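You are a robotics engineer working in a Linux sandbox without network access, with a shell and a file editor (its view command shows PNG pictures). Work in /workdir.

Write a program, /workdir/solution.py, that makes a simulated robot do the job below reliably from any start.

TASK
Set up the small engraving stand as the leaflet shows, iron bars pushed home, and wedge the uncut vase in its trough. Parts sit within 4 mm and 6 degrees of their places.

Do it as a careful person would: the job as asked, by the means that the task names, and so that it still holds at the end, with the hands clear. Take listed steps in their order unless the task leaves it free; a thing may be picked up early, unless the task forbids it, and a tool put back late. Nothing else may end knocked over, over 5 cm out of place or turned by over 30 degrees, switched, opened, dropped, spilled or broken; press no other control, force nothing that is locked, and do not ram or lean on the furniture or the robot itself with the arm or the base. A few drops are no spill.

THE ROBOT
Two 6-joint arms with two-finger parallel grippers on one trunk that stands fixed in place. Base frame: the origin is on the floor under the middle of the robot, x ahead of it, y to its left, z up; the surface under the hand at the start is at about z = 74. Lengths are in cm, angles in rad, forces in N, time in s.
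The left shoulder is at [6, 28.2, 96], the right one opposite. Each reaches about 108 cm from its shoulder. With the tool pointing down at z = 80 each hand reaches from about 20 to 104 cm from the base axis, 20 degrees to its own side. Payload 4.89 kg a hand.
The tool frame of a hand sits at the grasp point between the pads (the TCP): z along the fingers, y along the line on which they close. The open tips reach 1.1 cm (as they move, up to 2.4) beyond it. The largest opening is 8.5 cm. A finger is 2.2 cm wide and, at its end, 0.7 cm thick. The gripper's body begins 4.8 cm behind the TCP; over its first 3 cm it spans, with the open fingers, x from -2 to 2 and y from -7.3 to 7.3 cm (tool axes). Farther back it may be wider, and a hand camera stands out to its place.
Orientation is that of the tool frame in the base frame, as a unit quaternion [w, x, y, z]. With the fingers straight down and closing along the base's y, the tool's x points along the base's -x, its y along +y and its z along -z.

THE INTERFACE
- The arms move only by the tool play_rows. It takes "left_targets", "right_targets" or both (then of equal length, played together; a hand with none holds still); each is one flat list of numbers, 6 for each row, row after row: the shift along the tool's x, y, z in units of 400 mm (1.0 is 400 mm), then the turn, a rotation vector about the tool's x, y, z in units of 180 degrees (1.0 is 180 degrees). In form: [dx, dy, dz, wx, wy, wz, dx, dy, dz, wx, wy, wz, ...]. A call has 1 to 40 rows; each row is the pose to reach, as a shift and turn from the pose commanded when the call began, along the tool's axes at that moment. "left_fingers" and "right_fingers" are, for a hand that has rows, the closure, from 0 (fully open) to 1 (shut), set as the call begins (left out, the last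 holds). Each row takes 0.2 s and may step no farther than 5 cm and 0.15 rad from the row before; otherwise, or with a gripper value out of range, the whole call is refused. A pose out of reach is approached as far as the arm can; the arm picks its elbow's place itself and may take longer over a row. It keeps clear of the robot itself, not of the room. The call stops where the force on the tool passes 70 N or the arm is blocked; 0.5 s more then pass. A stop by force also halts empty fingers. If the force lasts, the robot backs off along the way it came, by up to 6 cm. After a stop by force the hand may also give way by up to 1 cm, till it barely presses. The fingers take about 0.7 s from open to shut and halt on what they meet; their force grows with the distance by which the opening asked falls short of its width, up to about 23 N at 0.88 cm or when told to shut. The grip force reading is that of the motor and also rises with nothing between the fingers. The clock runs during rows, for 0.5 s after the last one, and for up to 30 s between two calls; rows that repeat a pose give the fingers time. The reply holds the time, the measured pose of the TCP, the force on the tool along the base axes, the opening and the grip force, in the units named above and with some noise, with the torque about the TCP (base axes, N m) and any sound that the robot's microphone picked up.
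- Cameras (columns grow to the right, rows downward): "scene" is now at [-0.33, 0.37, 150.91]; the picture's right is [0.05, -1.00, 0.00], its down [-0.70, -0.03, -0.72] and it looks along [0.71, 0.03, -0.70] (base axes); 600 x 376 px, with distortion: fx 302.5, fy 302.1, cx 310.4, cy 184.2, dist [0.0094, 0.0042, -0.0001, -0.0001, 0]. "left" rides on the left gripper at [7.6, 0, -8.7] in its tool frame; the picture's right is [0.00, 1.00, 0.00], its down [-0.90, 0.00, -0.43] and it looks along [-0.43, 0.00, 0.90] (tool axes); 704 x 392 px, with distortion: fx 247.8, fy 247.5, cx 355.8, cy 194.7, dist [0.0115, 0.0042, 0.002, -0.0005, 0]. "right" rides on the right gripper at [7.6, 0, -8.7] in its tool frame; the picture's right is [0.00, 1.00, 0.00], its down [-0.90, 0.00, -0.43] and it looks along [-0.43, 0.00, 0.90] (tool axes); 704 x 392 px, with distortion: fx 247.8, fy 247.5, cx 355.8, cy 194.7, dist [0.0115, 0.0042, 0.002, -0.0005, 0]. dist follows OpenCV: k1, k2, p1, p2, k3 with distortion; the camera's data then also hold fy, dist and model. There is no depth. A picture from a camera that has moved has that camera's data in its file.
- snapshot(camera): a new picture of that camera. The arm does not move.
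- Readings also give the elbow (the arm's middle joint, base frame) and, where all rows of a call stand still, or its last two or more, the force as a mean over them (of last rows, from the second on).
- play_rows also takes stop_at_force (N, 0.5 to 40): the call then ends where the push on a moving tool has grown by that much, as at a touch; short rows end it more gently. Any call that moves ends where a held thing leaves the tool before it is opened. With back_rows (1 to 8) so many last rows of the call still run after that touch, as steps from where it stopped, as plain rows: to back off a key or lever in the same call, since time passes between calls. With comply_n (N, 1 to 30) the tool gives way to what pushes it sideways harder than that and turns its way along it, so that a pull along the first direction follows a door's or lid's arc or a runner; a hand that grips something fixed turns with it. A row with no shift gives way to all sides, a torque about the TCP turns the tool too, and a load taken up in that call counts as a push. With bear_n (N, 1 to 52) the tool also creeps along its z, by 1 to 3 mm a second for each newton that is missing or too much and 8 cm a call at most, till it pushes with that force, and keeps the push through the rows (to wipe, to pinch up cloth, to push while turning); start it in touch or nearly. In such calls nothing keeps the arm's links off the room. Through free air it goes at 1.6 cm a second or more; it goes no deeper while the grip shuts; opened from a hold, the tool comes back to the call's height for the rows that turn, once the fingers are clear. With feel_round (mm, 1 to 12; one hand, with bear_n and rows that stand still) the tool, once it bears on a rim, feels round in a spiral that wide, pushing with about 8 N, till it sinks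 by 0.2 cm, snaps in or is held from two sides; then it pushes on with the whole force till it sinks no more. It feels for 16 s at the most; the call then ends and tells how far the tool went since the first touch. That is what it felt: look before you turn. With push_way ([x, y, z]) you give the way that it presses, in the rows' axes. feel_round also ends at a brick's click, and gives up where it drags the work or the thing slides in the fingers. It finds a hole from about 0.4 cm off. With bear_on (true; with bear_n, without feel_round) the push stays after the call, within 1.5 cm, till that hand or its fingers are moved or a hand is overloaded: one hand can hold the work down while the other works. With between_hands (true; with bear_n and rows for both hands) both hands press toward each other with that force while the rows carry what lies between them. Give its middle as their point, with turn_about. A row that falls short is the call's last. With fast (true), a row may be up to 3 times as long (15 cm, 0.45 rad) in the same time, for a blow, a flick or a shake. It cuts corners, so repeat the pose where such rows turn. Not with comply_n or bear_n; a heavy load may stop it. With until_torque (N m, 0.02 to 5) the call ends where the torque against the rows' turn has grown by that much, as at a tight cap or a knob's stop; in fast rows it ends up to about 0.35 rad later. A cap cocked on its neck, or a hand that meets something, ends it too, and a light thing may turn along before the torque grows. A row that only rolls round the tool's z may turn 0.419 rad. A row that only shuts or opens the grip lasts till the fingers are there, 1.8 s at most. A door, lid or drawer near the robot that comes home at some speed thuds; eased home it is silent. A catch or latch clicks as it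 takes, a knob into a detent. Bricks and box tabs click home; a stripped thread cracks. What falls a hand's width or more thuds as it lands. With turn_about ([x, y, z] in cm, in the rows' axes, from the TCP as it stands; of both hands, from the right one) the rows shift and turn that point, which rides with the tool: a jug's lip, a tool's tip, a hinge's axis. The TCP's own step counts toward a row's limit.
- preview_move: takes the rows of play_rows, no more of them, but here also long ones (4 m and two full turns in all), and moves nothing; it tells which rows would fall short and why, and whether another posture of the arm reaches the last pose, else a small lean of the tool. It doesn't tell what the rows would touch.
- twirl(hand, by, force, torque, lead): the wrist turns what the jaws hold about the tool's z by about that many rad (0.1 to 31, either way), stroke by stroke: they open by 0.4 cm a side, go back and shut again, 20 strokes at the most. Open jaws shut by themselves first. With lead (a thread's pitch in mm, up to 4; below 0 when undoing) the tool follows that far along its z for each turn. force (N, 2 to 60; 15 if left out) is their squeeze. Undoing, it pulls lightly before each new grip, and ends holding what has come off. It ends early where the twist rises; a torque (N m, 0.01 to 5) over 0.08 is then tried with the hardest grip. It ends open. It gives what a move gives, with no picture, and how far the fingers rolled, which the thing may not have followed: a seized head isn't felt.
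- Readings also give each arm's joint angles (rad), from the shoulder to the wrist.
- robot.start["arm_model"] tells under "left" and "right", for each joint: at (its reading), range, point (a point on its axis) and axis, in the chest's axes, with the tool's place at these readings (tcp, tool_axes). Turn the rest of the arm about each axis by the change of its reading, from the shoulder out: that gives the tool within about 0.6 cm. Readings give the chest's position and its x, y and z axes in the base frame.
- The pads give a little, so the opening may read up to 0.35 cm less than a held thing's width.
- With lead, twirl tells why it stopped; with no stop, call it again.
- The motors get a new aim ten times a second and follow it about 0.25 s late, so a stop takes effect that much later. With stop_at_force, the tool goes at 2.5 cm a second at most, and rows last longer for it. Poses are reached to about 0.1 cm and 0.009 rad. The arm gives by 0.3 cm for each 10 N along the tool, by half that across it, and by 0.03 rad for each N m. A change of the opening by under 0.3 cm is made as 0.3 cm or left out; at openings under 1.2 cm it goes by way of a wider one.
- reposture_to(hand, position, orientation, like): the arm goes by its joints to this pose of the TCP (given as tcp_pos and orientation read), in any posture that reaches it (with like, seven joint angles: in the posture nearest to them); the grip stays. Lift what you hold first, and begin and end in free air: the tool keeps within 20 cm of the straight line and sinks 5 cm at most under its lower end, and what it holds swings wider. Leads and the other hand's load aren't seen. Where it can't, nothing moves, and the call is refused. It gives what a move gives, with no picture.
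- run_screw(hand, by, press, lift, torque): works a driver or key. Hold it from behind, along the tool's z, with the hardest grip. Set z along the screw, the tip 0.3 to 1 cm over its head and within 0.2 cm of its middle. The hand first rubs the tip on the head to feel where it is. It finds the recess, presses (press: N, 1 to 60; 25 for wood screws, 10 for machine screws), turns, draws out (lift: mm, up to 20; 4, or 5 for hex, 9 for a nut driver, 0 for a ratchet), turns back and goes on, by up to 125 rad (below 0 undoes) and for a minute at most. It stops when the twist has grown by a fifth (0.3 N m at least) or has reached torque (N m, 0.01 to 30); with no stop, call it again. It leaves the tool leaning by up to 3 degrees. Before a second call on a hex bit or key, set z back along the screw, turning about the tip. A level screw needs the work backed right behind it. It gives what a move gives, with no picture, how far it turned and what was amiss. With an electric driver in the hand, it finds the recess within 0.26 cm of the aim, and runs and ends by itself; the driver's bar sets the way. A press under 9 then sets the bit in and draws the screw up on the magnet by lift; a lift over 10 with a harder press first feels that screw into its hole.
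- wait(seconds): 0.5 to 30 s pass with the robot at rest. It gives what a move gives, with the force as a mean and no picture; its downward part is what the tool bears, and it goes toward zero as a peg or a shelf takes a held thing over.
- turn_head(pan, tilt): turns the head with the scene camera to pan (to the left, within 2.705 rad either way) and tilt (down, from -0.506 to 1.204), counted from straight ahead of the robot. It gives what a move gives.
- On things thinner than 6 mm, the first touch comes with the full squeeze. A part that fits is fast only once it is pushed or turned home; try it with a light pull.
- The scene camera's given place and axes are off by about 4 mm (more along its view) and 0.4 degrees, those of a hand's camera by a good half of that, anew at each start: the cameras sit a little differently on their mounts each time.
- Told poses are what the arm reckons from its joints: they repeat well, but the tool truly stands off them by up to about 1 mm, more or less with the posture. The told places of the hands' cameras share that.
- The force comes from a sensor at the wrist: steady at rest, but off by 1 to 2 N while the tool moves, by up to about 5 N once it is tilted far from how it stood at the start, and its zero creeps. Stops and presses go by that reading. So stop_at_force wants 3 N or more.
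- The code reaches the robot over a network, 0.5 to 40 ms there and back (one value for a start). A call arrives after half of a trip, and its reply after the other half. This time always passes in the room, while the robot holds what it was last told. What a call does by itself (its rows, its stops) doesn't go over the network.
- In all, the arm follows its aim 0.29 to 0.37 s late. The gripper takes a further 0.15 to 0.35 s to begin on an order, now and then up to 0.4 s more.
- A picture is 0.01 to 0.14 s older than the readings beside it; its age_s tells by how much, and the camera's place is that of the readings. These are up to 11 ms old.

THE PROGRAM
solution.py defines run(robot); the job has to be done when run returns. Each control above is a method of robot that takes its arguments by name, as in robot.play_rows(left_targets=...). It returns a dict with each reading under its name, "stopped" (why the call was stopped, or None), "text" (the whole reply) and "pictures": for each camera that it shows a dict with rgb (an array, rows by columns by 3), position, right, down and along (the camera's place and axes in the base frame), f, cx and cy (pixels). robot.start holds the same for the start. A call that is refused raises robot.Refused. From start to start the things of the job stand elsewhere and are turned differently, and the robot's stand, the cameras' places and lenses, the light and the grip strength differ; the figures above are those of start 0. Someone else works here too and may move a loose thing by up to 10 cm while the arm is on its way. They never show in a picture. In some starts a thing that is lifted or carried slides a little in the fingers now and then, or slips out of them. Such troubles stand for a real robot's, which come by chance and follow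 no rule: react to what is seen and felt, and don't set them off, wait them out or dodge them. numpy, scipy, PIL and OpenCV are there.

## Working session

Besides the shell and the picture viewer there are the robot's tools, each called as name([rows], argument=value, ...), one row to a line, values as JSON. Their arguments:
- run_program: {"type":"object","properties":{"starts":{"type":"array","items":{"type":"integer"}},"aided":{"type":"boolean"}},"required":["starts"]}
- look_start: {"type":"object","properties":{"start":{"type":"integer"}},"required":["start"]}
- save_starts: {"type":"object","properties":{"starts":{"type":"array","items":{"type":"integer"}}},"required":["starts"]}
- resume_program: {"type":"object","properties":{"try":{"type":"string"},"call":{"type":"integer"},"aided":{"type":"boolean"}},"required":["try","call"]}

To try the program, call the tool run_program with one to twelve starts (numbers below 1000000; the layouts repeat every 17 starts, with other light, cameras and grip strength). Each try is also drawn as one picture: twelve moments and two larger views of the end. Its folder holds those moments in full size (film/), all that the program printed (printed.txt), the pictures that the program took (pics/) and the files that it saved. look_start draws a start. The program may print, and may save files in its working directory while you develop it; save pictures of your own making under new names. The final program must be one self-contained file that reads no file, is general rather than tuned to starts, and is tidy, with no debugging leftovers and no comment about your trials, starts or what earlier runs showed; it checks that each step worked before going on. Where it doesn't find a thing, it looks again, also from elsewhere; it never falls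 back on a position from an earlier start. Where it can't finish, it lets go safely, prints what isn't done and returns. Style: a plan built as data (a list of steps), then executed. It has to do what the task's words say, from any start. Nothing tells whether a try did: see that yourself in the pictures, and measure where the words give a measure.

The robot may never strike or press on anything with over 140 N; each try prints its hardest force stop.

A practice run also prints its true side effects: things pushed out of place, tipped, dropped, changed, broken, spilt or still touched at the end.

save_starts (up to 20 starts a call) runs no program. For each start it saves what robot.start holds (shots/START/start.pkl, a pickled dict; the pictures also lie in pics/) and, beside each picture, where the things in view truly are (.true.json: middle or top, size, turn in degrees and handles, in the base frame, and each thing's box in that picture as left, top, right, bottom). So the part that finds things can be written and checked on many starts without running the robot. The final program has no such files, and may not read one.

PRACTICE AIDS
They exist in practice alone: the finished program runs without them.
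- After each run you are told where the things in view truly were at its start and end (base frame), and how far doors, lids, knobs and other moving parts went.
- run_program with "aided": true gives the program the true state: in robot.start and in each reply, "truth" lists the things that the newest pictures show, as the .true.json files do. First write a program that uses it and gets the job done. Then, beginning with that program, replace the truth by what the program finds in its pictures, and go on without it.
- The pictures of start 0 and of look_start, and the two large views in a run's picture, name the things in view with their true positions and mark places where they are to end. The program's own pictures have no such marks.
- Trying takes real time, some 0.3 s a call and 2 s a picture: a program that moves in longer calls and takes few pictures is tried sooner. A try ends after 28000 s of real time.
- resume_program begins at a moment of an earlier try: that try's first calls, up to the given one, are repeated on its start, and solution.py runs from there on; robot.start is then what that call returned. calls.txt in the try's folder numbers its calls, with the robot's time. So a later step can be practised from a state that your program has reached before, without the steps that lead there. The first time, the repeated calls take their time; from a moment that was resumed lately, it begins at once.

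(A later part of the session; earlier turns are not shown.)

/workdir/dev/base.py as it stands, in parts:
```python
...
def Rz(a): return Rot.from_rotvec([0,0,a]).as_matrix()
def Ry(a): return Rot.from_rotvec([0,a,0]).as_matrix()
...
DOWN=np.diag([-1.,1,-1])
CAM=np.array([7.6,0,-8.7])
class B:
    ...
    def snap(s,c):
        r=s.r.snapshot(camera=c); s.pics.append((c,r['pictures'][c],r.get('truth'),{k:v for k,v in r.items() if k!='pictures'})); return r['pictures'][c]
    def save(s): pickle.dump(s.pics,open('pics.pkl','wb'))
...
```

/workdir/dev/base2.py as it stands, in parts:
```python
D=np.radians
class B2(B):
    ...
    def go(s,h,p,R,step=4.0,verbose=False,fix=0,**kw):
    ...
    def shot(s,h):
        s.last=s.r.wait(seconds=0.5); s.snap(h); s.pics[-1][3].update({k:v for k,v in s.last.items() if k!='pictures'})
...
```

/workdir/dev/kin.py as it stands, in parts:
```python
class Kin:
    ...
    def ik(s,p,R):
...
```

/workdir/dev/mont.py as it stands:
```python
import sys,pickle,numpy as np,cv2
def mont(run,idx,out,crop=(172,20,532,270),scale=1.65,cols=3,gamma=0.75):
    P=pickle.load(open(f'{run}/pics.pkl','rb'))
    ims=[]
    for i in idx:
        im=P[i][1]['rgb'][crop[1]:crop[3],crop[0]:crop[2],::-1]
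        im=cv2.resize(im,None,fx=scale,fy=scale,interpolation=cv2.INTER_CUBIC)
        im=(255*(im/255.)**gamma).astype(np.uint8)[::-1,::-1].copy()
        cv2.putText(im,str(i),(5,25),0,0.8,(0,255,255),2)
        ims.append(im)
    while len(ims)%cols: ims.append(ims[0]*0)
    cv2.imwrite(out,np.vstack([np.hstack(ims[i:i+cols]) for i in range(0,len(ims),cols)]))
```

resume_program(try="runs/007_start1", call=154, aided=true)

```text
start 1: the program ran to its end; ended at 398 s after 115 calls; force stops 0; side effects: none; picture: runs/009_start1/film.png
truly, at the start (base frame, cm): stand leg middle [49.4, 28.2, 79.6], turned 132.0 degrees; stand leg middle [73.2, -24.5, 79.6], turned -50.0 degrees; stand leg middle [59.8, 27.0, 79.6], turned 157.0 degrees; stand leg middle [78.4, 24.3, 79.6], turned 23.0 degrees; cross bearer middle [75.3, -7.1, 76.7], turned -12.0 degrees; cross bearer middle [46.8, -24.1, 76.7], turned -53.0 degrees; trough plank middle [61.6, -41.5, 76.1], turned 0.0 degrees; iron bar middle [52.8, 21.6, 76.0], turned -90.0 degrees; iron bar middle [49.9, 11.4, 74.9], turned -39.0 degrees; cleat middle [50.4, -15.5, 77.3], turned 94.0 degrees; uncut vase middle [57.5, -49.5, 77.9], turned -90.0 degrees; wedge middle [51.9, -32.2, 75.4], turned -178.0 degrees; leaflet middle [94.7, -11.9, 87.3], turned -101.0 degrees
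truly, at the end (base frame, cm): stand leg middle [66.1, -18.5, 80.8], turned 90.0 degrees; stand leg middle [57.0, -18.5, 80.8], turned -90.0 degrees; stand leg middle [66.0, -1.5, 80.8], turned -180.0 degrees; stand leg middle [57.0, -1.5, 80.8], turned 0.0 degrees; cross bearer middle [61.6, -1.4, 87.5], turned -90.0 degrees; cross bearer middle [61.6, -18.4, 87.5], turned -90.0 degrees; trough plank middle [61.5, -9.9, 89.3], turned 90.0 degrees; iron bar middle [59.5, -1.5, 88.8], turned -90.0 degrees; iron bar middle [49.9, 11.4, 74.9], turned -39.0 degrees; cleat middle [61.5, 3.7, 92.9], turned 90.0 degrees; uncut vase middle [61.5, -9.5, 93.6], turned 180.0 degrees; wedge middle [61.5, -23.1, 94.0], turned -90.0 degrees
.26, 0.01] gap 2.39 ['time: 297.8']
  bear 25 [61.5   3.64 95.71] F [-0.8, 3.9, 24.1] None ['time: 300.5']
   rel [ 0.    0.19 -0.29]
  go right [61.51  3.64 96.43] err [-0.01 -0.11 -0.64] 0.002  F [0.7, 1.8, 12.1] T [0.07, 0.11, 0.0] gap 2.39 ['time: 302.5']
  go right [61.5   3.51 99.81] err [ 0.01  0.02 -0.55] 0.006  F [0.4, -0.1, 0.3] T [0.03, 0.06, 0.01] gap 3.99 ['time: 305.7']
  truth [([61.5, 3.5, 92.9], 90.0, 0)]
picked gap 5.75 [0.6, -0.1, -2.4]
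[0.6, -0.1, -2.6] [0.02, 0.03, -0.01]
move left [ 54.15   5.76 104.  ] err [-0.07 -0.07  0.14] 0.003 None F [1.4, 0.4, 1.6] gap 0.21 j [0.291, 0.052, 0.0, 2.04, 2.623, 1.253, -0.496]
  go right [61.5  -9.8  95.57] err [ 0.06 -0.02  0.02] 0.004  F [0.0, -2.4, -1.6] T [0.09, 0.11, 0.07] gap 5.75 ['time: 339.4']
  go right [61.56 -9.9  93.59] err [0.  0.  0.9] 0.003 stopped in row 15 (right hand): the force on the tool changed by as mu F [0.1, -2.2, 0.5] T [0.01, 0.06, 0.0] gap 5.75 ['time: 343.0']
  truth [([61.6, -9.5, 93.6], 180.0, 90)]
picked gap 2.79 [0.5, -0.5, 0.2]
[[-1.24415065e-16 -1.00000000e+00 -1.83921686e-16  6.15000000e+01]
 [-5.73576436e-01  2.22044605e-16 -8.19152044e-01 -2.17500000e+01]
 [ 8.19152044e-01  2.15901364e-18 -5.73576436e-01  9.84000000e+01]
 [ 0.00000000e+00  0.00000000e+00  0.00000000e+00  1.00000000e+00]]
  go right [ 61.5  -21.75 101.7 ] err [ 0.01 -0.02 -0.03] 0.01  F [0.1, -0.6, 2.4] T [0.41, 0.02, 0.03] gap 2.79 ['time: 376.8']
  go right [ 61.5  -21.75  97.6 ] err [0.01 0.03 0.55] 0.01  F [-0.7, -1.1, 17.3] T [0.25, 0.28, 0.03] gap 2.79 ['time: 382.8']
  bear 25 [ 61.54 -21.7   98.14] F [-2.3, -1.0, 25.4] None ['time: 385.4']
   rel [ 0.04  0.05 -0.26]
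  go right [ 61.55 -21.71  98.91] err [-0.08 -0.08 -0.75] 0.011  F [1.7, -0.1, 3.5] T [0.46, -0.15, 0.07] gap 2.79 ['time: 387.4']
  go right [ 61.46 -18.51 100.45] err [ 0.05  0.   -0.04] 0.003  F [0.1, -1.0, 2.5] T [0.41, 0.0, 0.01] gap 4.41 ['time: 390.0']
  truth [([66.1, -18.5, 80.8], 90.0, 0), ([57.0, -18.5, 80.8], -90.0, 0), ([66.0, -1.5, 80.8], -180.0, 0), ([57.0, -1.5, 80.8], 0.0, 0), ([61.6, -1.4, 87.5], -90.0, 0), ([61.6, -18.4, 87.5], -90.0, 0), ([61.5, -9.9, 89.3], 90.0, 0), ([59.5, -1.5, 88.8], -90.0, 45), ([49.9, 11.4, 74.9], -39.0, 1), ([61.5, 3.7, 92.9], 90.0, 0), ([61.5, -9.5, 93.6], 180.0, 90), ([61.5, -23.1, 94.0], -90.0, 0), ([94.7, -11.9, 87.3], -101.0, 0)]
move right [ 52.88 -20.   101.31] err [ 0.04 -0.02  0.06] 0.004 None F [0.4, -0.4, 1.2] gap 4.41 j [0.257, -0.051, 0.0, 2.307, 2.939, 1.738, 0.197]
```

```bash
cd /workdir; R=$(ls -d runs/* | tail -1); echo $R; head -24 $R/printed.txt | cut -c1-230 | sed 's/stopped in row.*much/STOP/'
```

```text
runs/009_start1
move right [ 46.43 -11.31  97.14] err [-0.01 -0.08  0.07] 0.002 None F [0.8, 0.1, -0.4] gap 7.25 j [0.072, -0.063, 0.0, 2.358, 2.627, 0.942, -1.042]
picked gap 0.97 [-0.1, -0.3, -1.9]
  go left [43.15 -1.47 90.5 ] err [0.03 0.02 0.03] 0.0  F [0.1, 0.4, -1.1] T [-0.07, 0.01, 0.01] gap 0.97 ['time: 236.6']
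  go left [52.75 -1.47 90.5 ] err [ 0.04 -0.04  0.01] 0.003  F [-0.7, 0.4, -0.3] T [-0.04, -0.09, 0.02] gap 0.97 ['time: 243.7']
  truth [([55.0, -1.5, 88.8], -90.0, 1), ([49.9, 11.4, 74.9], -39.0, 1)]
  go left [50.75 -1.45 89.94] err [-0.44 -0.07  0.01] 0.004 stopped in row 24 (left hand): the force on the tool changed by as muc F [-2.3, -0.9, -0.2] T [0.1, -0.1, -0.03] gap 0.0 ['time: 255.8']
  truth [([60.1, -1.5, 89.0], -90.0, 2), ([49.9, 11.4, 74.9], -39.0, 1)]
  go left [57.28 -1.51 89.87] err [-6.94 -0.02 -0.01] 0.007 STOP F [-3.3, 0.4, 0.4] T [0.01, -0.05, 0.0] gap 0.0 ['time: 258.2']
  truth [([60.2, -1.5, 89.0], -90.0, 2), ([49.9, 11.4, 74.9], -39.0, 1)]
  go left [57.35 -1.54 89.86] err [-6.99  0.05  0.02] 0.015 STOP F [-3.7, -1.5, 0.2] T [0.1, -0.07, -0.02] gap 0.0 ['time: 260.9']
  truth [([60.2, -1.5, 89.0], -90.0, 2), ([49.9, 11.4, 74.9], -39.0, 1)]
  bear 10 [50.38 -1.5  89.89] F [-10.5, -1.2, 1.7] None ['time: 264.7']
  truth [([60.2, -1.5, 89.0], -90.0, 2), ([49.9, 11.4, 74.9], -39.0, 1)]
  bear 20 [50.4  -1.53 89.92] F [-19.0, 0.2, 2.7] None ['time: 267.4']
  truth [([60.2, -1.5, 89.1], -90.0, 2), ([49.9, 11.4, 74.9], -39.0, 1)]
  go left [48.4  -1.54 89.93] err [ 0.67  0.1  -0.02] 0.012 stopped in row 1 (left hand): the held thing left the tool; the comman F [-0.2, 0.4, -0.9] T [-0.08, -0.03, 0.0] gap 0.21 ['time: 269.4']
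  go left [ 49.07  -1.44 101.91] err [-0.05  0.02  0.02] 0.003  F [-1.0, 0.5, -0.2] T [-0.05, -0.17, -0.04] gap 0.21 ['time: 270.7']
  truth [([66.1, -18.5, 80.8], 90.0, 0), ([57.0, -18.4, 80.8], -91.0, 0), ([66.0, -1.5, 80.8], 180.0, 0), ([57.0, -1.5, 80.8], 0.0, 0), ([61.6, -1.5, 87.5], -90.0, 0), ([61.6, -18.5, 87.5], -91.0, 0), ([61.5, -10.0, 89.3], 90.0, 0
picked gap 2.39 [0.6, 0.0, 0.0]
  go right [61.5   3.45 98.4 ] err [-0.02 -0.02  0.04] 0.003  F [0.2, -0.2, 0.3] T [0.04, 0.03, 0.0] gap 2.39 ['time: 292.7']
  go right [61.5   3.45 95.2 ] err [-0.01  0.1   0.62] 0.006  F [-1.0, -0.1, 12.5] T [-0.12, 0.26, 0.01] gap 2.39 ['time: 297.8']
  bear 25 [61.5   3.64 95.71] F [-0.8, 3.9, 24.1] None ['time: 300.5']
   rel [ 0.    0.19 -0.29]
  go right [61.51  3.64 96.43] err [-0.01 -0.11 -0.64] 0.002  F [0.7, 1.8, 12.1] T [0.07, 0.11, 0.0] gap 2.39 ['time: 302.5']
```

```bash
cd /workdir; python3 -c "
import sys;sys.path.insert(0,'dev')
from mont import *
P=pickle.load(open('runs/009_start1/pics.pkl','rb'));print([(i,p[0]) for i,p in enumerate(P)])
mont('runs/009_start1',[0,3,6,7,9,10,11,12,13],'/tmp/a.png',crop=(172,50,532,310),scale=1.65,cols=3,gamma=0.6)
"
```

```text
[(0, 'right'), (1, 'right'), (2, 'right'), (3, 'right'), (4, 'right'), (5, 'right'), (6, 'right'), (7, 'left'), (8, 'left'), (9, 'left'), (10, 'right'), (11, 'right'), (12, 'right'), (13, 'right')]
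```

View /tmp/a.png

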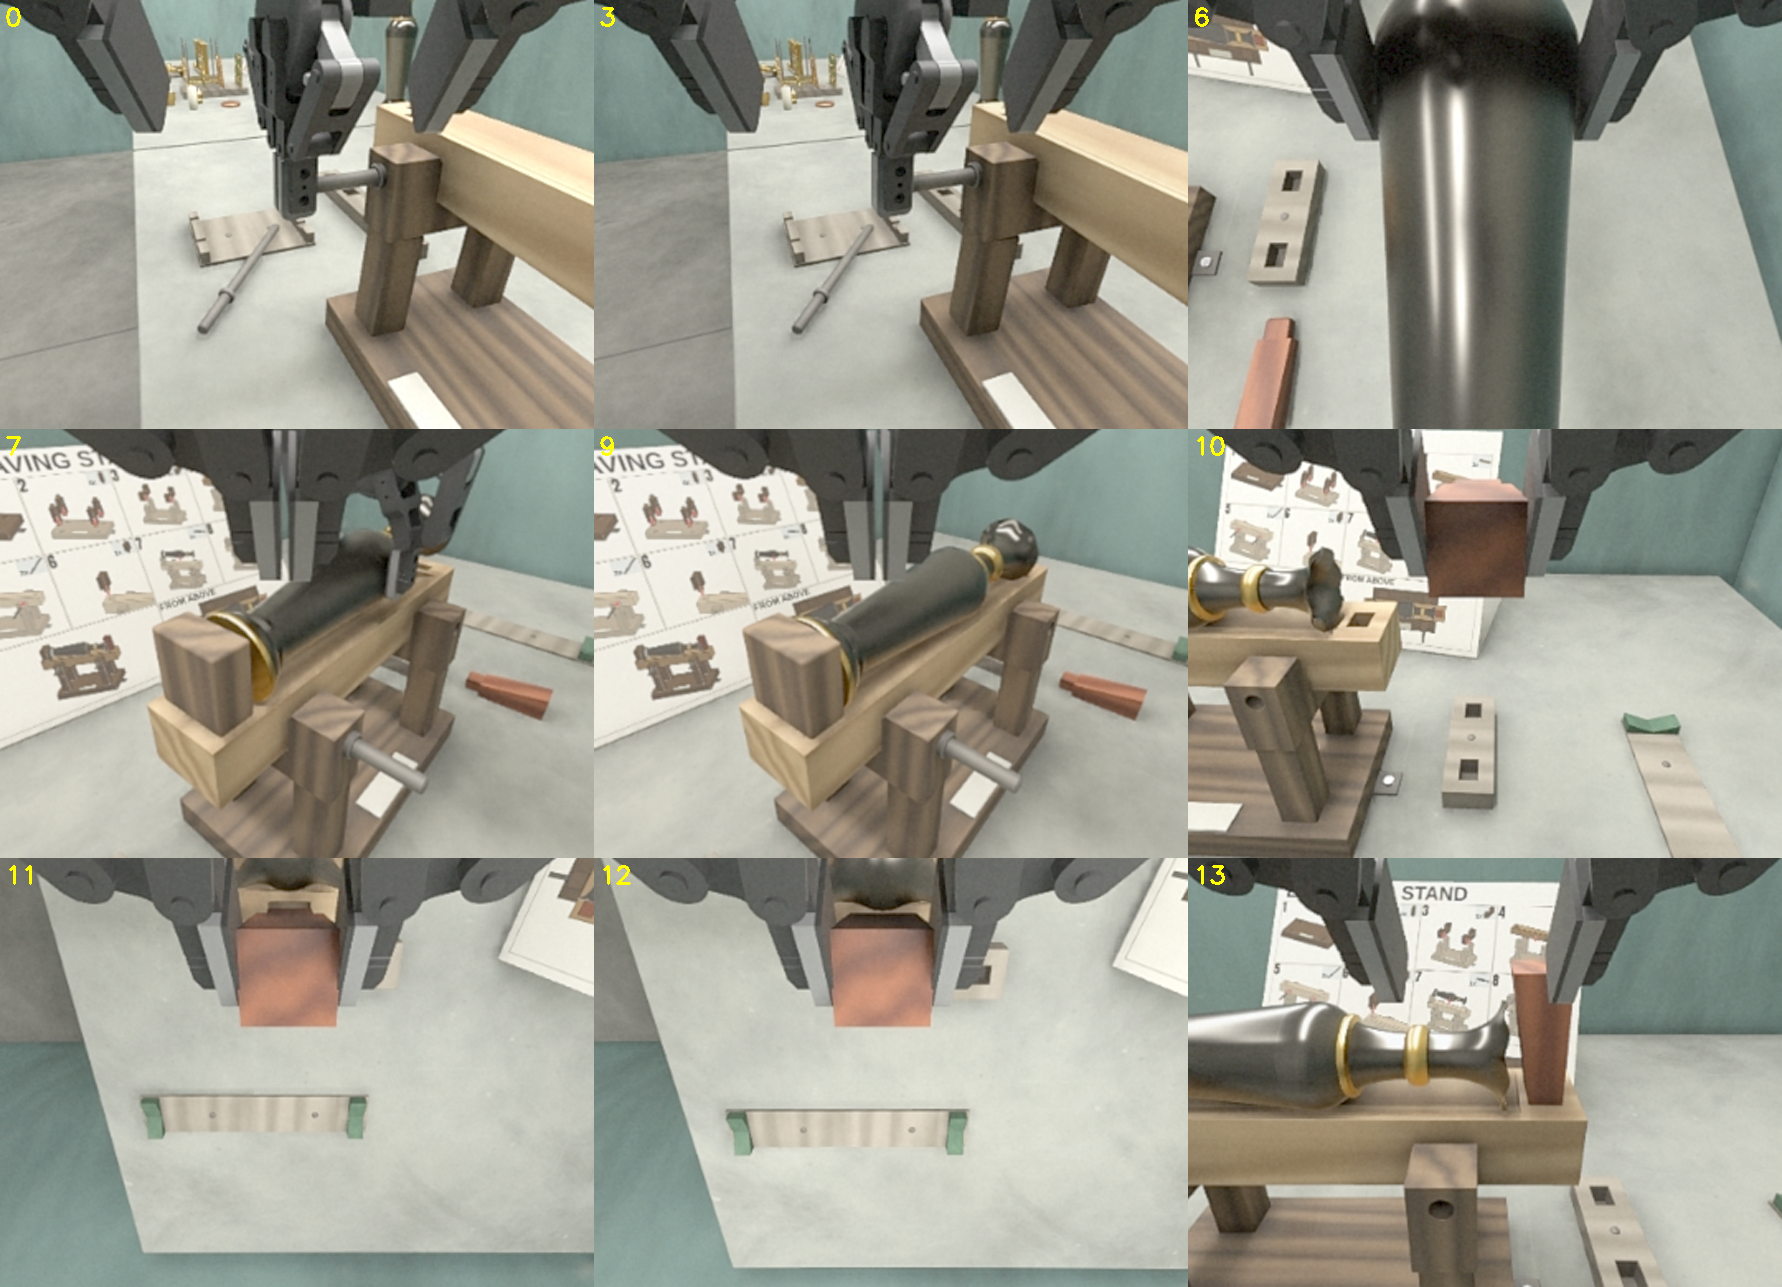

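```bash
cd /workdir
cat > dev/e7.py <<'EOF'
SURVEY=[(40,48,0,25),(40,28,0,25),(40,8,0,25),(60,8,-90,15),(62,26,90,10),(72,22,150,10),(62,50,-90,20),(76,45,-20,15),(80,25,-60,15),(74,8,0,20)]
def run(robot):
    b=B2(robot)
    try:
        for h,m in (('right',-1),('left',1)):
            b.go(h,[45,55*m,110],DOWN)
        for h,m in (('left',1),('right',-1)):
            for x,y,yaw,tilt in SURVEY:
                R=Rz(D(yaw*m))@Ry(D(25.6-tilt))@DOWN
                b.go(h,np.array([x,y*m,114])-R@CAM,R); b.shot(h)
            b.go(h,[45,55*m,110],DOWN)
        b.snap('scene')
    finally: b.save()
EOF
cat dev/base.py dev/kin.py dev/base2.py dev/e7.py > solution.py; python3 -c "
exec(open('solution.py').read())
st=pickle.load(open('shots/1/start.pkl','rb'));K=Kin(st['arm_model']['left'],st['chest position'])
for x,y,yaw,tilt in SURVEY:
    R=Rz(D(yaw))@Ry(D(25.6-tilt))@DOWN;p=np.array([x,y,114])-R@CAM;q=K.ik(p,R);print(p.round(1),None if q is None else q.round(2))
"
```

```text
[ 47.5  48.  105.2] [-0.47 -0.2   1.98  1.77  1.58 -0.47]
[ 47.5  28.  105.2] [ 0.01 -0.15  1.94  1.78  1.57  0.01]
[ 47.5   8.  105.2] [0.43 0.09 1.7  1.79 1.57 0.43]
[ 60.    2.1 104.1] [ 0.49  0.48  1.22  1.61  1.73 -1.07]
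[ 62.   31.  103.6] [-0.16  0.16  1.68  1.8   1.3   1.4 ]
[ 67.7  24.5 103.6] [0.02 0.23 1.68 2.15 1.44 2.65]
[ 62.   43.3 104.6] [-0.22  0.15  1.67  1.84  1.67 -1.79]
[ 81.5  43.  104.1] [-0.16  0.77  0.73  1.33  1.66 -0.5 ]
[ 82.9  19.9 104.1] [ 0.16  0.92  0.47  1.27  1.71 -0.88]
[ 80.7   8.  104.6] [0.26 0.98 0.34 1.22 1.55 0.25]
```

run_program(starts=[17,18,19,20,21,22,23,24,25,26,27,28], aided=true)

```text
start 17: the program crashed; ended at 35 s after 21 calls; force stops 0; side effects: none; picture: runs/010_start17/film.png
truly, at the start (base frame, cm): stand leg middle [91.7, 11.6, 79.6], turned -1.0 degrees; stand leg middle [63.7, 12.0, 79.6], turned 122.0 degrees; stand leg middle [83.0, 19.3, 79.6], turned 101.0 degrees; stand leg middle [76.2, 23.0, 79.6], turned 86.0 degrees; cross bearer middle [63.5, 20.3, 76.7], turned -63.0 degrees; cross bearer middle [64.2, -10.6, 76.7], turned 56.0 degrees; trough plank middle [72.5, -26.1, 76.1], turned -4.0 degrees; iron bar middle [65.1, 41.5, 74.7], turned -72.0 degrees; iron bar middle [67.9, 31.4, 76.0], turned -90.0 degrees; cleat middle [90.7, 3.4, 77.3], turned 145.0 degrees; uncut vase middle [72.5, -34.5, 77.9], turned -90.0 degrees; wedge middle [91.0, -6.8, 75.4], turned 15.0 degrees
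truly, at the end (base frame, cm): stand leg middle [91.7, 11.6, 79.6], turned -1.0 degrees; stand leg middle [63.7, 12.0, 79.6], turned 122.0 degrees; stand leg middle [83.0, 19.3, 79.6], turned 101.0 degrees; stand leg middle [76.2, 23.0, 79.6], turned 86.0 degrees; cross bearer middle [63.5, 20.3, 76.7], turned -63.0 degrees; cross bearer middle [64.2, -10.6, 76.7], turned 56.0 degrees; trough plank middle [72.5, -26.1, 76.1], turned -4.0 degrees; iron bar middle [65.1, 41.5, 74.7], turned -72.0 degrees; iron bar middle [67.9, 31.4, 76.0], turned -90.0 degrees; cleat middle [90.7, 3.4, 77.3], turned 145.0 degrees; uncut vase middle [72.5, -34.5, 77.9], turned -90.0 degrees; wedge middle [91.0, -6.8, 75.4], turned 15.0 degrees
Traceback (most recent call last):
  File "solution.py", line 110, in run
    b.go(h,np.array([x,y*m,114])-R@CAM,R); b.shot(h)
    ~~~~^^^^^^^^^^^^^^^^^^^^^^^^^^^^^^^^^
  File "solution.py", line 77, in go
    s.last=s.r.play_rows(**{h+'_targets':[float(x) for x in rows]},**kw)
           ~~~~~~~~~~~~~^^^^^^^^^^^^^^^^^^^^^^^^^^^^^^^^^^^^^^^^^^^^^^^^
Refused: targets must be a list of 6 to 240 entries

start 18: the program crashed; ended at 33 s after 21 calls; force stops 0; side effects: none; picture: runs/010_start18/film.png
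truly, at the start (base frame, cm): stand leg middle [49.4, 28.2, 79.6], turned 132.0 degrees; stand leg middle [73.1, -24.5, 79.6], turned -50.0 degrees; stand leg middle [59.8, 27.0, 79.6], turned 157.0 degrees; stand leg middle [78.5, 24.3, 79.6], turned 23.0 degrees; cross bearer middle [75.3, -7.1, 76.7], turned -12.0 degrees; cross bearer middle [46.8, -24.1, 76.7], turned -53.0 degrees; trough plank middle [61.6, -41.5, 76.1], turned 0.0 degrees; iron bar middle [52.9, 21.6, 76.0], turned -90.0 degrees; iron bar middle [49.9, 11.4, 74.9], turned -39.0 degrees; cleat middle [50.4, -15.5, 77.3], turned 94.0 degrees; uncut vase middle [57.5, -49.5, 77.9], turned -90.0 degrees; wedge middle [51.9, -32.3, 75.4], turned -178.0 degrees; polished show vase middle [102.5, 46.0, 94.0], turned -90.0 degrees
truly, at the end (base frame, cm): stand leg middle [49.4, 28.2, 79.6], turned 132.0 degrees; stand leg middle [73.1, -24.5, 79.6], turned -50.0 degrees; stand leg middle [59.8, 27.0, 79.6], turned 157.0 degrees; stand leg middle [78.5, 24.3, 79.6], turned 23.0 degrees; cross bearer middle [75.3, -7.1, 76.7], turned -12.0 degrees; cross bearer middle [46.8, -24.1, 76.7], turned -53.0 degrees; trough plank middle [61.6, -41.5, 76.1], turned 0.0 degrees; iron bar middle [52.9, 21.6, 76.0], turned -90.0 degrees; iron bar middle [49.9, 11.4, 74.9], turned -39.0 degrees; cleat middle [50.4, -15.5, 77.3], turned 94.0 degrees; uncut vase middle [57.5, -49.5, 77.9], turned -90.0 degrees; wedge middle [51.9, -32.3, 75.4], turned -178.0 degrees; polished show vase middle [102.5, 46.0, 94.0], turned -90.0 degrees
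Traceback (most recent call last):
  File "solution.py", line 110, in run
    b.go(h,np.array([x,y*m,114])-R@CAM,R); b.shot(h)
    ~~~~^^^^^^^^^^^^^^^^^^^^^^^^^^^^^^^^^
  File "solution.py", line 77, in go
    s.last=s.r.play_rows(**{h+'_targets':[float(x) for x in rows]},**kw)
           ~~~~~~~~~~~~~^^^^^^^^^^^^^^^^^^^^^^^^^^^^^^^^^^^^^^^^^^^^^^^^
Refused: targets must be a list of 6 to 240 entries

start 19: the program crashed; ended at 34 s after 21 calls; force stops 0; side effects: none; picture: runs/010_start19/film.png
truly, at the start (base frame, cm): stand leg middle [61.9, 25.5, 79.6], turned 106.0 degrees; stand leg middle [54.6, 45.7, 79.6], turned -126.0 degrees; stand leg middle [82.4, 39.9, 79.6], turned 167.0 degrees; stand leg middle [76.7, 20.4, 79.6], turned 134.0 degrees; cross bearer middle [52.5, 13.2, 76.7], turned 167.0 degrees; cross bearer middle [57.6, -16.7, 76.7], turned 105.0 degrees; trough plank middle [64.5, -24.8, 76.1], turned 1.0 degrees; iron bar middle [46.7, 21.1, 74.7], turned -178.0 degrees; iron bar middle [69.0, 47.3, 74.7], turned -94.0 degrees; cleat middle [77.5, 3.4, 77.3], turned -12.0 degrees; uncut vase middle [62.5, -34.5, 77.9], turned -90.0 degrees; wedge middle [49.5, -3.2, 75.4], turned 137.0 degrees; leaflet middle [94.7, -8.3, 87.3], turned -90.0 degrees
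truly, at the end (base frame, cm): stand leg middle [61.9, 25.5, 79.6], turned 106.0 degrees; stand leg middle [54.6, 45.7, 79.6], turned -126.0 degrees; stand leg middle [82.4, 39.9, 79.6], turned 167.0 degrees; stand leg middle [76.7, 20.4, 79.6], turned 134.0 degrees; cross bearer middle [52.5, 13.2, 76.7], turned 167.0 degrees; cross bearer middle [57.6, -16.7, 76.7], turned 105.0 degrees; trough plank middle [64.5, -24.8, 76.1], turned 1.0 degrees; iron bar middle [46.7, 21.1, 74.7], turned -178.0 degrees; iron bar middle [69.0, 47.3, 74.7], turned -94.0 degrees; cleat middle [77.5, 3.4, 77.3], turned -12.0 degrees; uncut vase middle [62.5, -34.5, 77.9], turned -90.0 degrees; wedge middle [49.5, -3.2, 75.4], turned 137.0 degrees
  go right [ 45. -55. 110.] err [ 0.19  1.85 -0.2 ] 0.008 stopped in row 17 (right hand): the arm was blocked (forearm on someth F [-0.3, 0.2, 0.0] T [-0.03, -0.06, 0.0] gap 8.52 ['time: 5.1', 'the right forearm leant on something, up to 26 N', 'stops so far: 1']
Traceback (most recent call last):
  File "solution.py", line 110, in run
    b.go(h,np.array([x,y*m,114])-R@CAM,R); b.shot(h)
    ~~~~^^^^^^^^^^^^^^^^^^^^^^^^^^^^^^^^^
  File "solution.py", line 77, in go
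    s.last=s.r.play_rows(**{h+'_targets':[float(x) for x in rows]},**kw)
           ~~~~~~~~~~~~~^^^^^^^^^^^^^^^^^^^^^^^^^^^^^^^^^^^^^^^^^^^^^^^^
Refused: targets must be a list of 6 to 240 entries

start 20: the program crashed; ended at 32 s after 21 calls; force stops 0; side effects: none; picture: runs/010_start20/film.png
truly, at the start (base frame, cm): stand leg middle [53.8, 26.8, 79.6], turned -113.0 degrees; stand leg middle [84.2, 3.6, 79.6], turned -169.0 degrees; stand leg middle [62.1, 16.7, 80.1], turned -145.0 degrees; stand leg middle [73.0, 12.4, 79.6], turned -51.0 degrees; cross bearer middle [58.1, -33.0, 76.7], turned 103.0 degrees; cross bearer middle [86.2, -22.1, 76.7], turned 3.0 degrees; trough plank middle [70.3, -45.1, 76.1], turned -2.0 degrees; iron bar middle [67.3, 27.8, 74.7], turned -133.0 degrees; iron bar middle [59.8, 8.0, 75.2], turned 115.0 degrees; cleat middle [77.6, -29.0, 77.3], turned -93.0 degrees; uncut vase middle [67.5, -54.5, 77.9], turned -90.0 degrees; wedge middle [88.1, -37.9, 75.4], turned -15.0 degrees
truly, at the end (base frame, cm): stand leg middle [53.8, 26.8, 79.6], turned -113.0 degrees; stand leg middle [84.2, 3.6, 79.6], turned -169.0 degrees; stand leg middle [62.1, 16.7, 80.1], turned -145.0 degrees; stand leg middle [73.0, 12.4, 79.6], turned -51.0 degrees; cross bearer middle [58.1, -33.0, 76.7], turned 103.0 degrees; cross bearer middle [86.2, -22.1, 76.7], turned 3.0 degrees; trough plank middle [70.3, -45.1, 76.1], turned -2.0 degrees; iron bar middle [67.3, 27.8, 74.7], turned -133.0 degrees; iron bar middle [59.8, 8.0, 75.2], turned 115.0 degrees; cleat middle [77.6, -29.0, 77.3], turned -93.0 degrees; uncut vase middle [67.5, -54.5, 77.9], turned -90.0 degrees; wedge middle [88.1, -37.9, 75.4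], turned -15.0 degrees
Traceback (most recent call last):
  File "solution.py", line 110, in run
    b.go(h,np.array([x,y*m,114])-R@CAM,R); b.shot(h)
    ~~~~^^^^^^^^^^^^^^^^^^^^^^^^^^^^^^^^^
  File "solution.py", line 77, in go
    s.last=s.r.play_rows(**{h+'_targets':[float(x) for x in rows]},**kw)
           ~~~~~~~~~~~~~^^^^^^^^^^^^^^^^^^^^^^^^^^^^^^^^^^^^^^^^^^^^^^^^
Refused: targets must be a list of 6 to 240 entries

start 21: the program crashed; ended at 32 s after 21 calls; force stops 0; side effects: none; picture: runs/010_start21/film.png
truly, at the start (base frame, cm): stand leg middle [47.9, 15.2, 79.6], turned 179.0 degrees; stand leg middle [73.5, 18.4, 79.6], turned -56.0 degrees; stand leg middle [58.9, 52.5, 79.6], turned 13.0 degrees; stand leg middle [54.2, 35.7, 80.1], turned 48.0 degrees; cross bearer middle [75.2, -2.5, 76.7], turned -36.0 degrees; cross bearer middle [48.5, -0.4, 76.7], turned -4.0 degrees; trough plank middle [65.7, -24.1, 76.1], turned 9.0 degrees; iron bar middle [42.6, 8.5, 74.7], turned 174.0 degrees; iron bar middle [42.6, 37.7, 74.7], turned 16.0 degrees; cleat middle [51.2, -45.3, 77.3], turned 40.0 degrees; uncut vase middle [57.5, -34.5, 77.9], turned -90.0 degrees; wedge middle [44.2, -20.0, 75.4], turned -63.0 degrees; leaflet middle [95.3, 5.2, 87.3], turned -91.0 degrees
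truly, at the end (base frame, cm): stand leg middle [47.9, 15.2, 79.6], turned 179.0 degrees; stand leg middle [73.5, 18.4, 79.6], turned -56.0 degrees; stand leg middle [58.9, 52.5, 79.6], turned 13.0 degrees; stand leg middle [54.2, 35.7, 80.1], turned 48.0 degrees; cross bearer middle [75.2, -2.5, 76.7], turned -36.0 degrees; cross bearer middle [48.5, -0.4, 76.7], turned -4.0 degrees; trough plank middle [65.7, -24.1, 76.1], turned 9.0 degrees; iron bar middle [42.6, 8.5, 74.7], turned 174.0 degrees; iron bar middle [42.6, 37.7, 74.7], turned 16.0 degrees; cleat middle [51.2, -45.3, 77.3], turned 40.0 degrees; uncut vase middle [57.5, -34.5, 77.9], turned -90.0 degrees; wedge middle [44.2, -20.0, 75.4], turned -63.0 degrees; leaflet middle [95.3, 5.2, 87.3], turned -91.0 degrees
  go right [ 45. -55. 110.] err [ 0.77  0.91 -0.27] 0.008 stopped in row 13 (right hand): the arm was blocked; the commanded pos F [-0.2, -0.2, 0.5] T [0.03, -0.02, -0.01] gap 8.51 ['time: 3.4', 'the right forearm leant on something, up to 20 N', 'stops so far: 1']
Traceback (most recent call last):
  File "solution.py", line 110, in run
    b.go(h,np.array([x,y*m,114])-R@CAM,R); b.shot(h)
    ~~~~^^^^^^^^^^^^^^^^^^^^^^^^^^^^^^^^^
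  File "solution.py", line 77, in go
    s.last=s.r.play_rows(**{h+'_targets':[float(x) for x in rows]},**kw)
           ~~~~~~~~~~~~~^^^^^^^^^^^^^^^^^^^^^^^^^^^^^^^^^^^^^^^^^^^^^^^^
Refused: targets must be a list of 6 to 240 entries

start 22: the program crashed; ended at 34 s after 21 calls; force stops 0; side effects: none; picture: runs/010_start22/film.png
truly, at the start (base frame, cm): stand leg middle [49.9, 18.3, 79.6], turned 133.0 degrees; stand leg middle [81.2, 34.2, 75.4], turned 173.0 degrees; stand leg middle [56.3, 20.4, 79.6], turned 85.0 degrees; stand leg middle [60.5, 31.7, 80.1], turned -164.0 degrees; cross bearer middle [51.7, 5.0, 76.7], turned -54.0 degrees; cross bearer middle [51.4, -19.1, 76.7], turned 122.0 degrees; trough plank middle [62.7, -30.3, 76.1], turned 0.0 degrees; iron bar middle [54.2, 41.4, 74.7], turned 62.0 degrees; iron bar middle [62.6, 15.8, 74.7], turned -90.0 degrees; cleat middle [80.8, -18.7, 75.2], turned 159.0 degrees; uncut vase middle [62.5, -39.5, 77.9], turned -90.0 degrees; wedge middle [76.5, -14.5, 75.4], turned -171.0 degrees
truly, at the end (base frame, cm): stand leg middle [49.9, 18.3, 79.6], turned 133.0 degrees; stand leg middle [81.2, 34.2, 75.4], turned 173.0 degrees; stand leg middle [56.3, 20.4, 79.6], turned 85.0 degrees; stand leg middle [60.5, 31.7, 80.1], turned -164.0 degrees; cross bearer middle [51.7, 5.0, 76.7], turned -54.0 degrees; cross bearer middle [51.4, -19.1, 76.7], turned 122.0 degrees; trough plank middle [62.7, -30.3, 76.1], turned 0.0 degrees; iron bar middle [54.2, 41.4, 74.7], turned 62.0 degrees; iron bar middle [62.6, 15.8, 74.7], turned -90.0 degrees; cleat middle [80.8, -18.7, 75.2], turned 159.0 degrees; uncut vase middle [62.5, -39.5, 77.9], turned -90.0 degrees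; wedge middle [76.5, -14.5, 75.4], turned -171.0 degrees
Traceback (most recent call last):
  File "solution.py", line 110, in run
    b.go(h,np.array([x,y*m,114])-R@CAM,R); b.shot(h)
    ~~~~^^^^^^^^^^^^^^^^^^^^^^^^^^^^^^^^^
  File "solution.py", line 77, in go
    s.last=s.r.play_rows(**{h+'_targets':[float(x) for x in rows]},**kw)
           ~~~~~~~~~~~~~^^^^^^^^^^^^^^^^^^^^^^^^^^^^^^^^^^^^^^^^^^^^^^^^
Refused: targets must be a list of 6 to 240 entries

start 23: the program crashed; ended at 32 s after 21 calls; force stops 0; side effects: none; picture: runs/010_start23/film.png
truly, at the start (base frame, cm): stand leg middle [95.0, 23.9, 79.6], turned 168.0 degrees; stand leg middle [89.2, 31.0, 79.6], turned -70.0 degrees; stand leg middle [84.8, -11.8, 79.6], turned 106.0 degrees; stand leg middle [76.6, 8.6, 78.0], turned 90.0 degrees; cross bearer middle [54.1, 4.4, 76.7], turned -4.0 degrees; cross bearer middle [55.1, -11.0, 76.7], turned -19.0 degrees; trough plank middle [82.7, -34.5, 76.1], turned -5.0 degrees; iron bar middle [83.5, 16.4, 74.7], turned -178.0 degrees; iron bar middle [62.2, 16.2, 74.7], turned -73.0 degrees; cleat middle [55.9, -29.3, 77.3], turned -168.0 degrees; uncut vase middle [67.5, -44.5, 77.9], turned -90.0 degrees; wedge middle [60.4, -22.4, 75.4], turned -14.0 degrees
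truly, at the end (base frame, cm): stand leg middle [95.0, 23.9, 79.6], turned 168.0 degrees; stand leg middle [89.2, 31.0, 79.6], turned -70.0 degrees; stand leg middle [84.8, -11.8, 79.6], turned 106.0 degrees; stand leg middle [76.6, 8.6, 78.0], turned 90.0 degrees; cross bearer middle [54.1, 4.4, 76.7], turned -4.0 degrees; cross bearer middle [55.1, -11.0, 76.7], turned -19.0 degrees; trough plank middle [82.7, -34.5, 76.1], turned -5.0 degrees; iron bar middle [83.5, 16.4, 74.7], turned -178.0 degrees; iron bar middle [62.2, 16.2, 74.7], turned -73.0 degrees; cleat middle [55.9, -29.3, 77.3], turned -168.0 degrees; uncut vase middle [67.5, -44.5, 77.9], turned -90.0 degrees; wedge middle [60.4, -22.4, 75.4], turned -14.0 degrees
Traceback (most recent call last):
  File "solution.py", line 110, in run
    b.go(h,np.array([x,y*m,114])-R@CAM,R); b.shot(h)
    ~~~~^^^^^^^^^^^^^^^^^^^^^^^^^^^^^^^^^
  File "solution.py", line 77, in go
    s.last=s.r.play_rows(**{h+'_targets':[float(x) for x in rows]},**kw)
           ~~~~~~~~~~~~~^^^^^^^^^^^^^^^^^^^^^^^^^^^^^^^^^^^^^^^^^^^^^^^^
Refused: targets must be a list of 6 to 240 entries

start 24: the program crashed; ended at 31 s after 21 calls; force stops 0; side effects: none; picture: runs/010_start24/film.png
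truly, at the start (base frame, cm): stand leg middle [83.0, 37.0, 79.6], turned 15.0 degrees; stand leg middle [70.0, -5.8, 79.6], turned -91.0 degrees; stand leg middle [57.7, 41.8, 79.6], turned 113.0 degrees; stand leg middle [74.9, 28.0, 79.6], turned -177.0 degrees; cross bearer middle [46.2, 5.9, 76.7], turned 146.0 degrees; cross bearer middle [47.1, -9.3, 76.7], turned 178.0 degrees; trough plank middle [59.8, -31.3, 76.1], turned 2.0 degrees; iron bar middle [46.8, 37.8, 74.9], turned -135.0 degrees; iron bar middle [52.8, 26.4, 76.0], turned -90.0 degrees; cleat middle [54.4, -18.6, 77.3], turned -51.0 degrees; uncut vase middle [57.5, -39.5, 77.9], turned -90.0 degrees; wedge middle [74.9, 8.6, 75.4], turned 138.0 degrees; polished show vase middle [102.5, 56.0, 94.0], turned -90.0 degrees; leaflet middle [92.2, -7.6, 87.3], turned -91.0 degrees
truly, at the end (base frame, cm): stand leg middle [83.0, 37.0, 79.6], turned 15.0 degrees; stand leg middle [70.0, -5.8, 79.6], turned -91.0 degrees; stand leg middle [57.7, 41.8, 79.6], turned 113.0 degrees; stand leg middle [74.9, 28.0, 79.6], turned -177.0 degrees; cross bearer middle [46.2, 5.9, 76.7], turned 146.0 degrees; cross bearer middle [47.1, -9.3, 76.7], turned 178.0 degrees; trough plank middle [59.8, -31.3, 76.1], turned 2.0 degrees; iron bar middle [46.8, 37.8, 74.9], turned -135.0 degrees; iron bar middle [52.8, 26.4, 76.0], turned -90.0 degrees; cleat middle [54.4, -18.6, 77.3], turned -51.0 degrees; uncut vase middle [57.5, -39.5, 77.9], turned -90.0 degrees; wedge middle [74.9, 8.6, 75.4], turned 138.0 degrees
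Traceback (most recent call last):
  File "solution.py", line 110, in run
    b.go(h,np.array([x,y*m,114])-R@CAM,R); b.shot(h)
    ~~~~^^^^^^^^^^^^^^^^^^^^^^^^^^^^^^^^^
  File "solution.py", line 77, in go
    s.last=s.r.play_rows(**{h+'_targets':[float(x) for x in rows]},**kw)
           ~~~~~~~~~~~~~^^^^^^^^^^^^^^^^^^^^^^^^^^^^^^^^^^^^^^^^^^^^^^^^
Refused: targets must be a list of 6 to 240 entries

start 25: the program crashed; ended at 33 s after 21 calls; force stops 0; side effects: none; picture: runs/010_start25/film.png
truly, at the start (base frame, cm): stand leg middle [61.2, 32.3, 79.6], turned -6.0 degrees; stand leg middle [53.0, -7.8, 79.6], turned 0.0 degrees; stand leg middle [86.5, -11.1, 79.6], turned -116.0 degrees; stand leg middle [85.2, 31.9, 79.6], turned 158.0 degrees; cross bearer middle [58.8, -7.6, 76.7], turned -6.0 degrees; cross bearer middle [59.4, -26.6, 76.7], turned 31.0 degrees; trough plank middle [71.9, -39.1, 76.1], turned -3.0 degrees; iron bar middle [62.9, 21.6, 76.0], turned -90.0 degrees; iron bar middle [65.1, 11.3, 74.7], turned -88.0 degrees; cleat middle [76.6, -25.9, 77.3], turned 43.0 degrees; uncut vase middle [67.5, -49.5, 77.9], turned -90.0 degrees; wedge middle [83.6, -22.3, 75.4], turned -88.0 degrees; leaflet middle [100.8, -12.8, 87.3], turned -90.0 degrees
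truly, at the end (base frame, cm): stand leg middle [61.2, 32.3, 79.6], turned -6.0 degrees; stand leg middle [53.0, -7.8, 79.6], turned 0.0 degrees; stand leg middle [86.5, -11.1, 79.6], turned -116.0 degrees; stand leg middle [85.2, 31.9, 79.6], turned 158.0 degrees; cross bearer middle [58.8, -7.6, 76.7], turned -6.0 degrees; cross bearer middle [59.4, -26.6, 76.7], turned 31.0 degrees; trough plank middle [71.9, -39.1, 76.1], turned -3.0 degrees; iron bar middle [62.9, 21.6, 76.0], turned -90.0 degrees; iron bar middle [65.1, 11.3, 74.7], turned -88.0 degrees; cleat middle [76.6, -25.9, 77.3], turned 43.0 degrees; uncut vase middle [67.5, -49.5, 77.9], turned -90.0 degrees; wedge middle [83.6, -22.3, 75.4], turned -88.0 degrees
Traceback (most recent call last):
  File "solution.py", line 110, in run
    b.go(h,np.array([x,y*m,114])-R@CAM,R); b.shot(h)
    ~~~~^^^^^^^^^^^^^^^^^^^^^^^^^^^^^^^^^
  File "solution.py", line 77, in go
    s.last=s.r.play_rows(**{h+'_targets':[float(x) for x in rows]},**kw)
           ~~~~~~~~~~~~~^^^^^^^^^^^^^^^^^^^^^^^^^^^^^^^^^^^^^^^^^^^^^^^^
Refused: targets must be a list of 6 to 240 entries

start 26: the program crashed; ended at 34 s after 21 calls; force stops 0; side effects: none; picture: runs/010_start26/film.png
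truly, at the start (base frame, cm): stand leg middle [75.5, 26.3, 76.7], turned -180.0 degrees; stand leg middle [58.9, 23.7, 79.6], turned -62.0 degrees; stand leg middle [90.8, 7.7, 79.6], turned 161.0 degrees; stand leg middle [71.1, 15.0, 79.6], turned 75.0 degrees; cross bearer middle [63.1, 10.6, 76.7], turned 31.0 degrees; cross bearer middle [68.7, -21.9, 76.7], turned -154.0 degrees; trough plank middle [82.1, -32.6, 76.1], turned 1.0 degrees; iron bar middle [60.1, -7.1, 74.7], turned 174.0 degrees; iron bar middle [87.3, 23.3, 74.7], turned -169.0 degrees; cleat middle [90.3, 1.1, 77.3], turned 108.0 degrees; uncut vase middle [72.5, -44.5, 77.9], turned -90.0 degrees; wedge middle [90.2, -6.7, 75.4], turned 18.0 degrees
truly, at the end (base frame, cm): stand leg middle [75.5, 26.3, 76.7], turned -180.0 degrees; stand leg middle [58.9, 23.7, 79.6], turned -62.0 degrees; stand leg middle [90.8, 7.7, 79.6], turned 161.0 degrees; stand leg middle [71.1, 15.0, 79.6], turned 75.0 degrees; cross bearer middle [63.1, 10.6, 76.7], turned 31.0 degrees; cross bearer middle [68.7, -21.9, 76.7], turned -154.0 degrees; trough plank middle [82.1, -32.6, 76.1], turned 1.0 degrees; iron bar middle [60.1, -7.1, 74.7], turned 174.0 degrees; iron bar middle [87.3, 23.3, 74.7], turned -169.0 degrees; cleat middle [90.3, 1.1, 77.3], turned 108.0 degrees; uncut vase middle [72.5, -44.5, 77.9], turned -90.0 degrees; wedge middle [90.2, -6.7, 75.4], turned 18.0 degrees
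Traceback (most recent call last):
  File "solution.py", line 110, in run
    b.go(h,np.array([x,y*m,114])-R@CAM,R); b.shot(h)
    ~~~~^^^^^^^^^^^^^^^^^^^^^^^^^^^^^^^^^
  File "solution.py", line 77, in go
    s.last=s.r.play_rows(**{h+'_targets':[float(x) for x in rows]},**kw)
           ~~~~~~~~~~~~~^^^^^^^^^^^^^^^^^^^^^^^^^^^^^^^^^^^^^^^^^^^^^^^^
Refused: targets must be a list of 6 to 240 entries

start 27: the program crashed; ended at 33 s after 21 calls; force stops 0; side effects: none; picture: runs/010_start27/film.png
truly, at the start (base frame, cm): stand leg middle [82.2, 39.9, 79.6], turned 106.0 degrees; stand leg middle [58.2, 13.4, 79.6], turned -48.0 degrees; stand leg middle [59.8, 19.9, 79.6], turned 100.0 degrees; stand leg middle [67.1, 24.8, 79.6], turned 120.0 degrees; cross bearer middle [85.8, 8.8, 76.7], turned -178.0 degrees; cross bearer middle [56.8, -5.6, 76.7], turned 128.0 degrees; trough plank middle [68.4, -26.7, 76.1], turned -2.0 degrees; iron bar middle [52.5, 36.6, 74.7], turned 178.0 degrees; iron bar middle [67.6, 47.5, 74.7], turned -90.0 degrees; cleat middle [56.9, -14.1, 77.3], turned 71.0 degrees; uncut vase middle [67.5, -34.5, 77.9], turned -90.0 degrees; wedge middle [87.0, -2.0, 75.4], turned 124.0 degrees
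truly, at the end (base frame, cm): stand leg middle [82.2, 39.9, 79.6], turned 106.0 degrees; stand leg middle [58.2, 13.4, 79.6], turned -48.0 degrees; stand leg middle [59.8, 19.9, 79.6], turned 100.0 degrees; stand leg middle [67.1, 24.8, 79.6], turned 120.0 degrees; cross bearer middle [85.8, 8.8, 76.7], turned -178.0 degrees; cross bearer middle [56.8, -5.6, 76.7], turned 128.0 degrees; trough plank middle [68.4, -26.7, 76.1], turned -2.0 degrees; iron bar middle [52.5, 36.6, 74.7], turned 178.0 degrees; iron bar middle [67.6, 47.5, 74.7], turned -90.0 degrees; cleat middle [56.9, -14.1, 77.3], turned 71.0 degrees; uncut vase middle [67.5, -34.5, 77.9], turned -90.0 degrees; wedge middle [87.0, -2.0, 75.4], turned 124.0 degrees; leaflet middle [104.3, 12.0, 87.3], turned -100.0 degrees
  go right [ 45. -55. 110.] err [ 0.25  0.77 -0.14] 0.01 stopped in row 16 (right hand): the arm was blocked (forearm on someth F [0.4, 0.3, 0.4] T [-0.02, 0.06, 0.01] gap 8.53 ['time: 4.0', 'the right forearm leant on something, up to 31 N', 'stops so far: 1']
Traceback (most recent call last):
  File "solution.py", line 110, in run
    b.go(h,np.array([x,y*m,114])-R@CAM,R); b.shot(h)
    ~~~~^^^^^^^^^^^^^^^^^^^^^^^^^^^^^^^^^
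  File "solution.py", line 77, in go
    s.last=s.r.play_rows(**{h+'_targets':[float(x) for x in rows]},**kw)
           ~~~~~~~~~~~~~^^^^^^^^^^^^^^^^^^^^^^^^^^^^^^^^^^^^^^^^^^^^^^^^
Refused: targets must be a list of 6 to 240 entries

start 28: the program crashed; ended at 33 s after 21 calls; force stops 0; side effects: none; picture: runs/010_start28/film.png
truly, at the start (base frame, cm): stand leg middle [56.1, 11.8, 79.6], turned 99.0 degrees; stand leg middle [59.1, 26.6, 80.1], turned -138.0 degrees; stand leg middle [71.9, 9.0, 77.9], turned 90.0 degrees; stand leg middle [57.2, 21.1, 80.1], turned 43.0 degrees; cross bearer middle [79.8, 18.4, 76.7], turned -16.0 degrees; cross bearer middle [49.5, -0.1, 76.7], turned 172.0 degrees; trough plank middle [69.5, -33.4, 76.1], turned -174.0 degrees; iron bar middle [67.7, 39.9, 74.7], turned -43.0 degrees; iron bar middle [56.2, -4.5, 74.7], turned -176.0 degrees; cleat middle [52.8, -22.7, 77.3], turned 85.0 degrees; uncut vase middle [62.5, -44.5, 77.9], turned -90.0 degrees; wedge middle [80.6, -22.1, 75.4], turned 88.0 degrees; leaflet middle [97.0, 3.3, 87.3], turned -86.0 degrees
truly, at the end (base frame, cm): stand leg middle [56.1, 11.8, 79.6], turned 99.0 degrees; stand leg middle [59.1, 26.6, 80.1], turned -138.0 degrees; stand leg middle [71.9, 9.0, 77.9], turned 90.0 degrees; stand leg middle [57.2, 21.1, 80.1], turned 43.0 degrees; cross bearer middle [79.8, 18.4, 76.7], turned -16.0 degrees; cross bearer middle [49.5, -0.1, 76.7], turned 172.0 degrees; trough plank middle [69.5, -33.4, 76.1], turned -174.0 degrees; iron bar middle [67.7, 39.9, 74.7], turned -43.0 degrees; iron bar middle [56.2, -4.5, 74.7], turned -176.0 degrees; cleat middle [52.8, -22.7, 77.3], turned 85.0 degrees; uncut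 vase middle [62.5, -44.5, 77.9], turned -90.0 degrees; wedge middle [80.6, -22.1, 75.4], turned 88.0 degrees; leaflet middle [97.0, 3.3, 87.3], turned -86.0 degrees
Traceback (most recent call last):
  File "solution.py", line 110, in run
    b.go(h,np.array([x,y*m,114])-R@CAM,R); b.shot(h)
    ~~~~^^^^^^^^^^^^^^^^^^^^^^^^^^^^^^^^^
  File "solution.py", line 77, in go
    s.last=s.r.play_rows(**{h+'_targets':[float(x) for x in rows]},**kw)
           ~~~~~~~~~~~~~^^^^^^^^^^^^^^^^^^^^^^^^^^^^^^^^^^^^^^^^^^^^^^^^
Refused: targets must be a list of 6 to 240 entries
```

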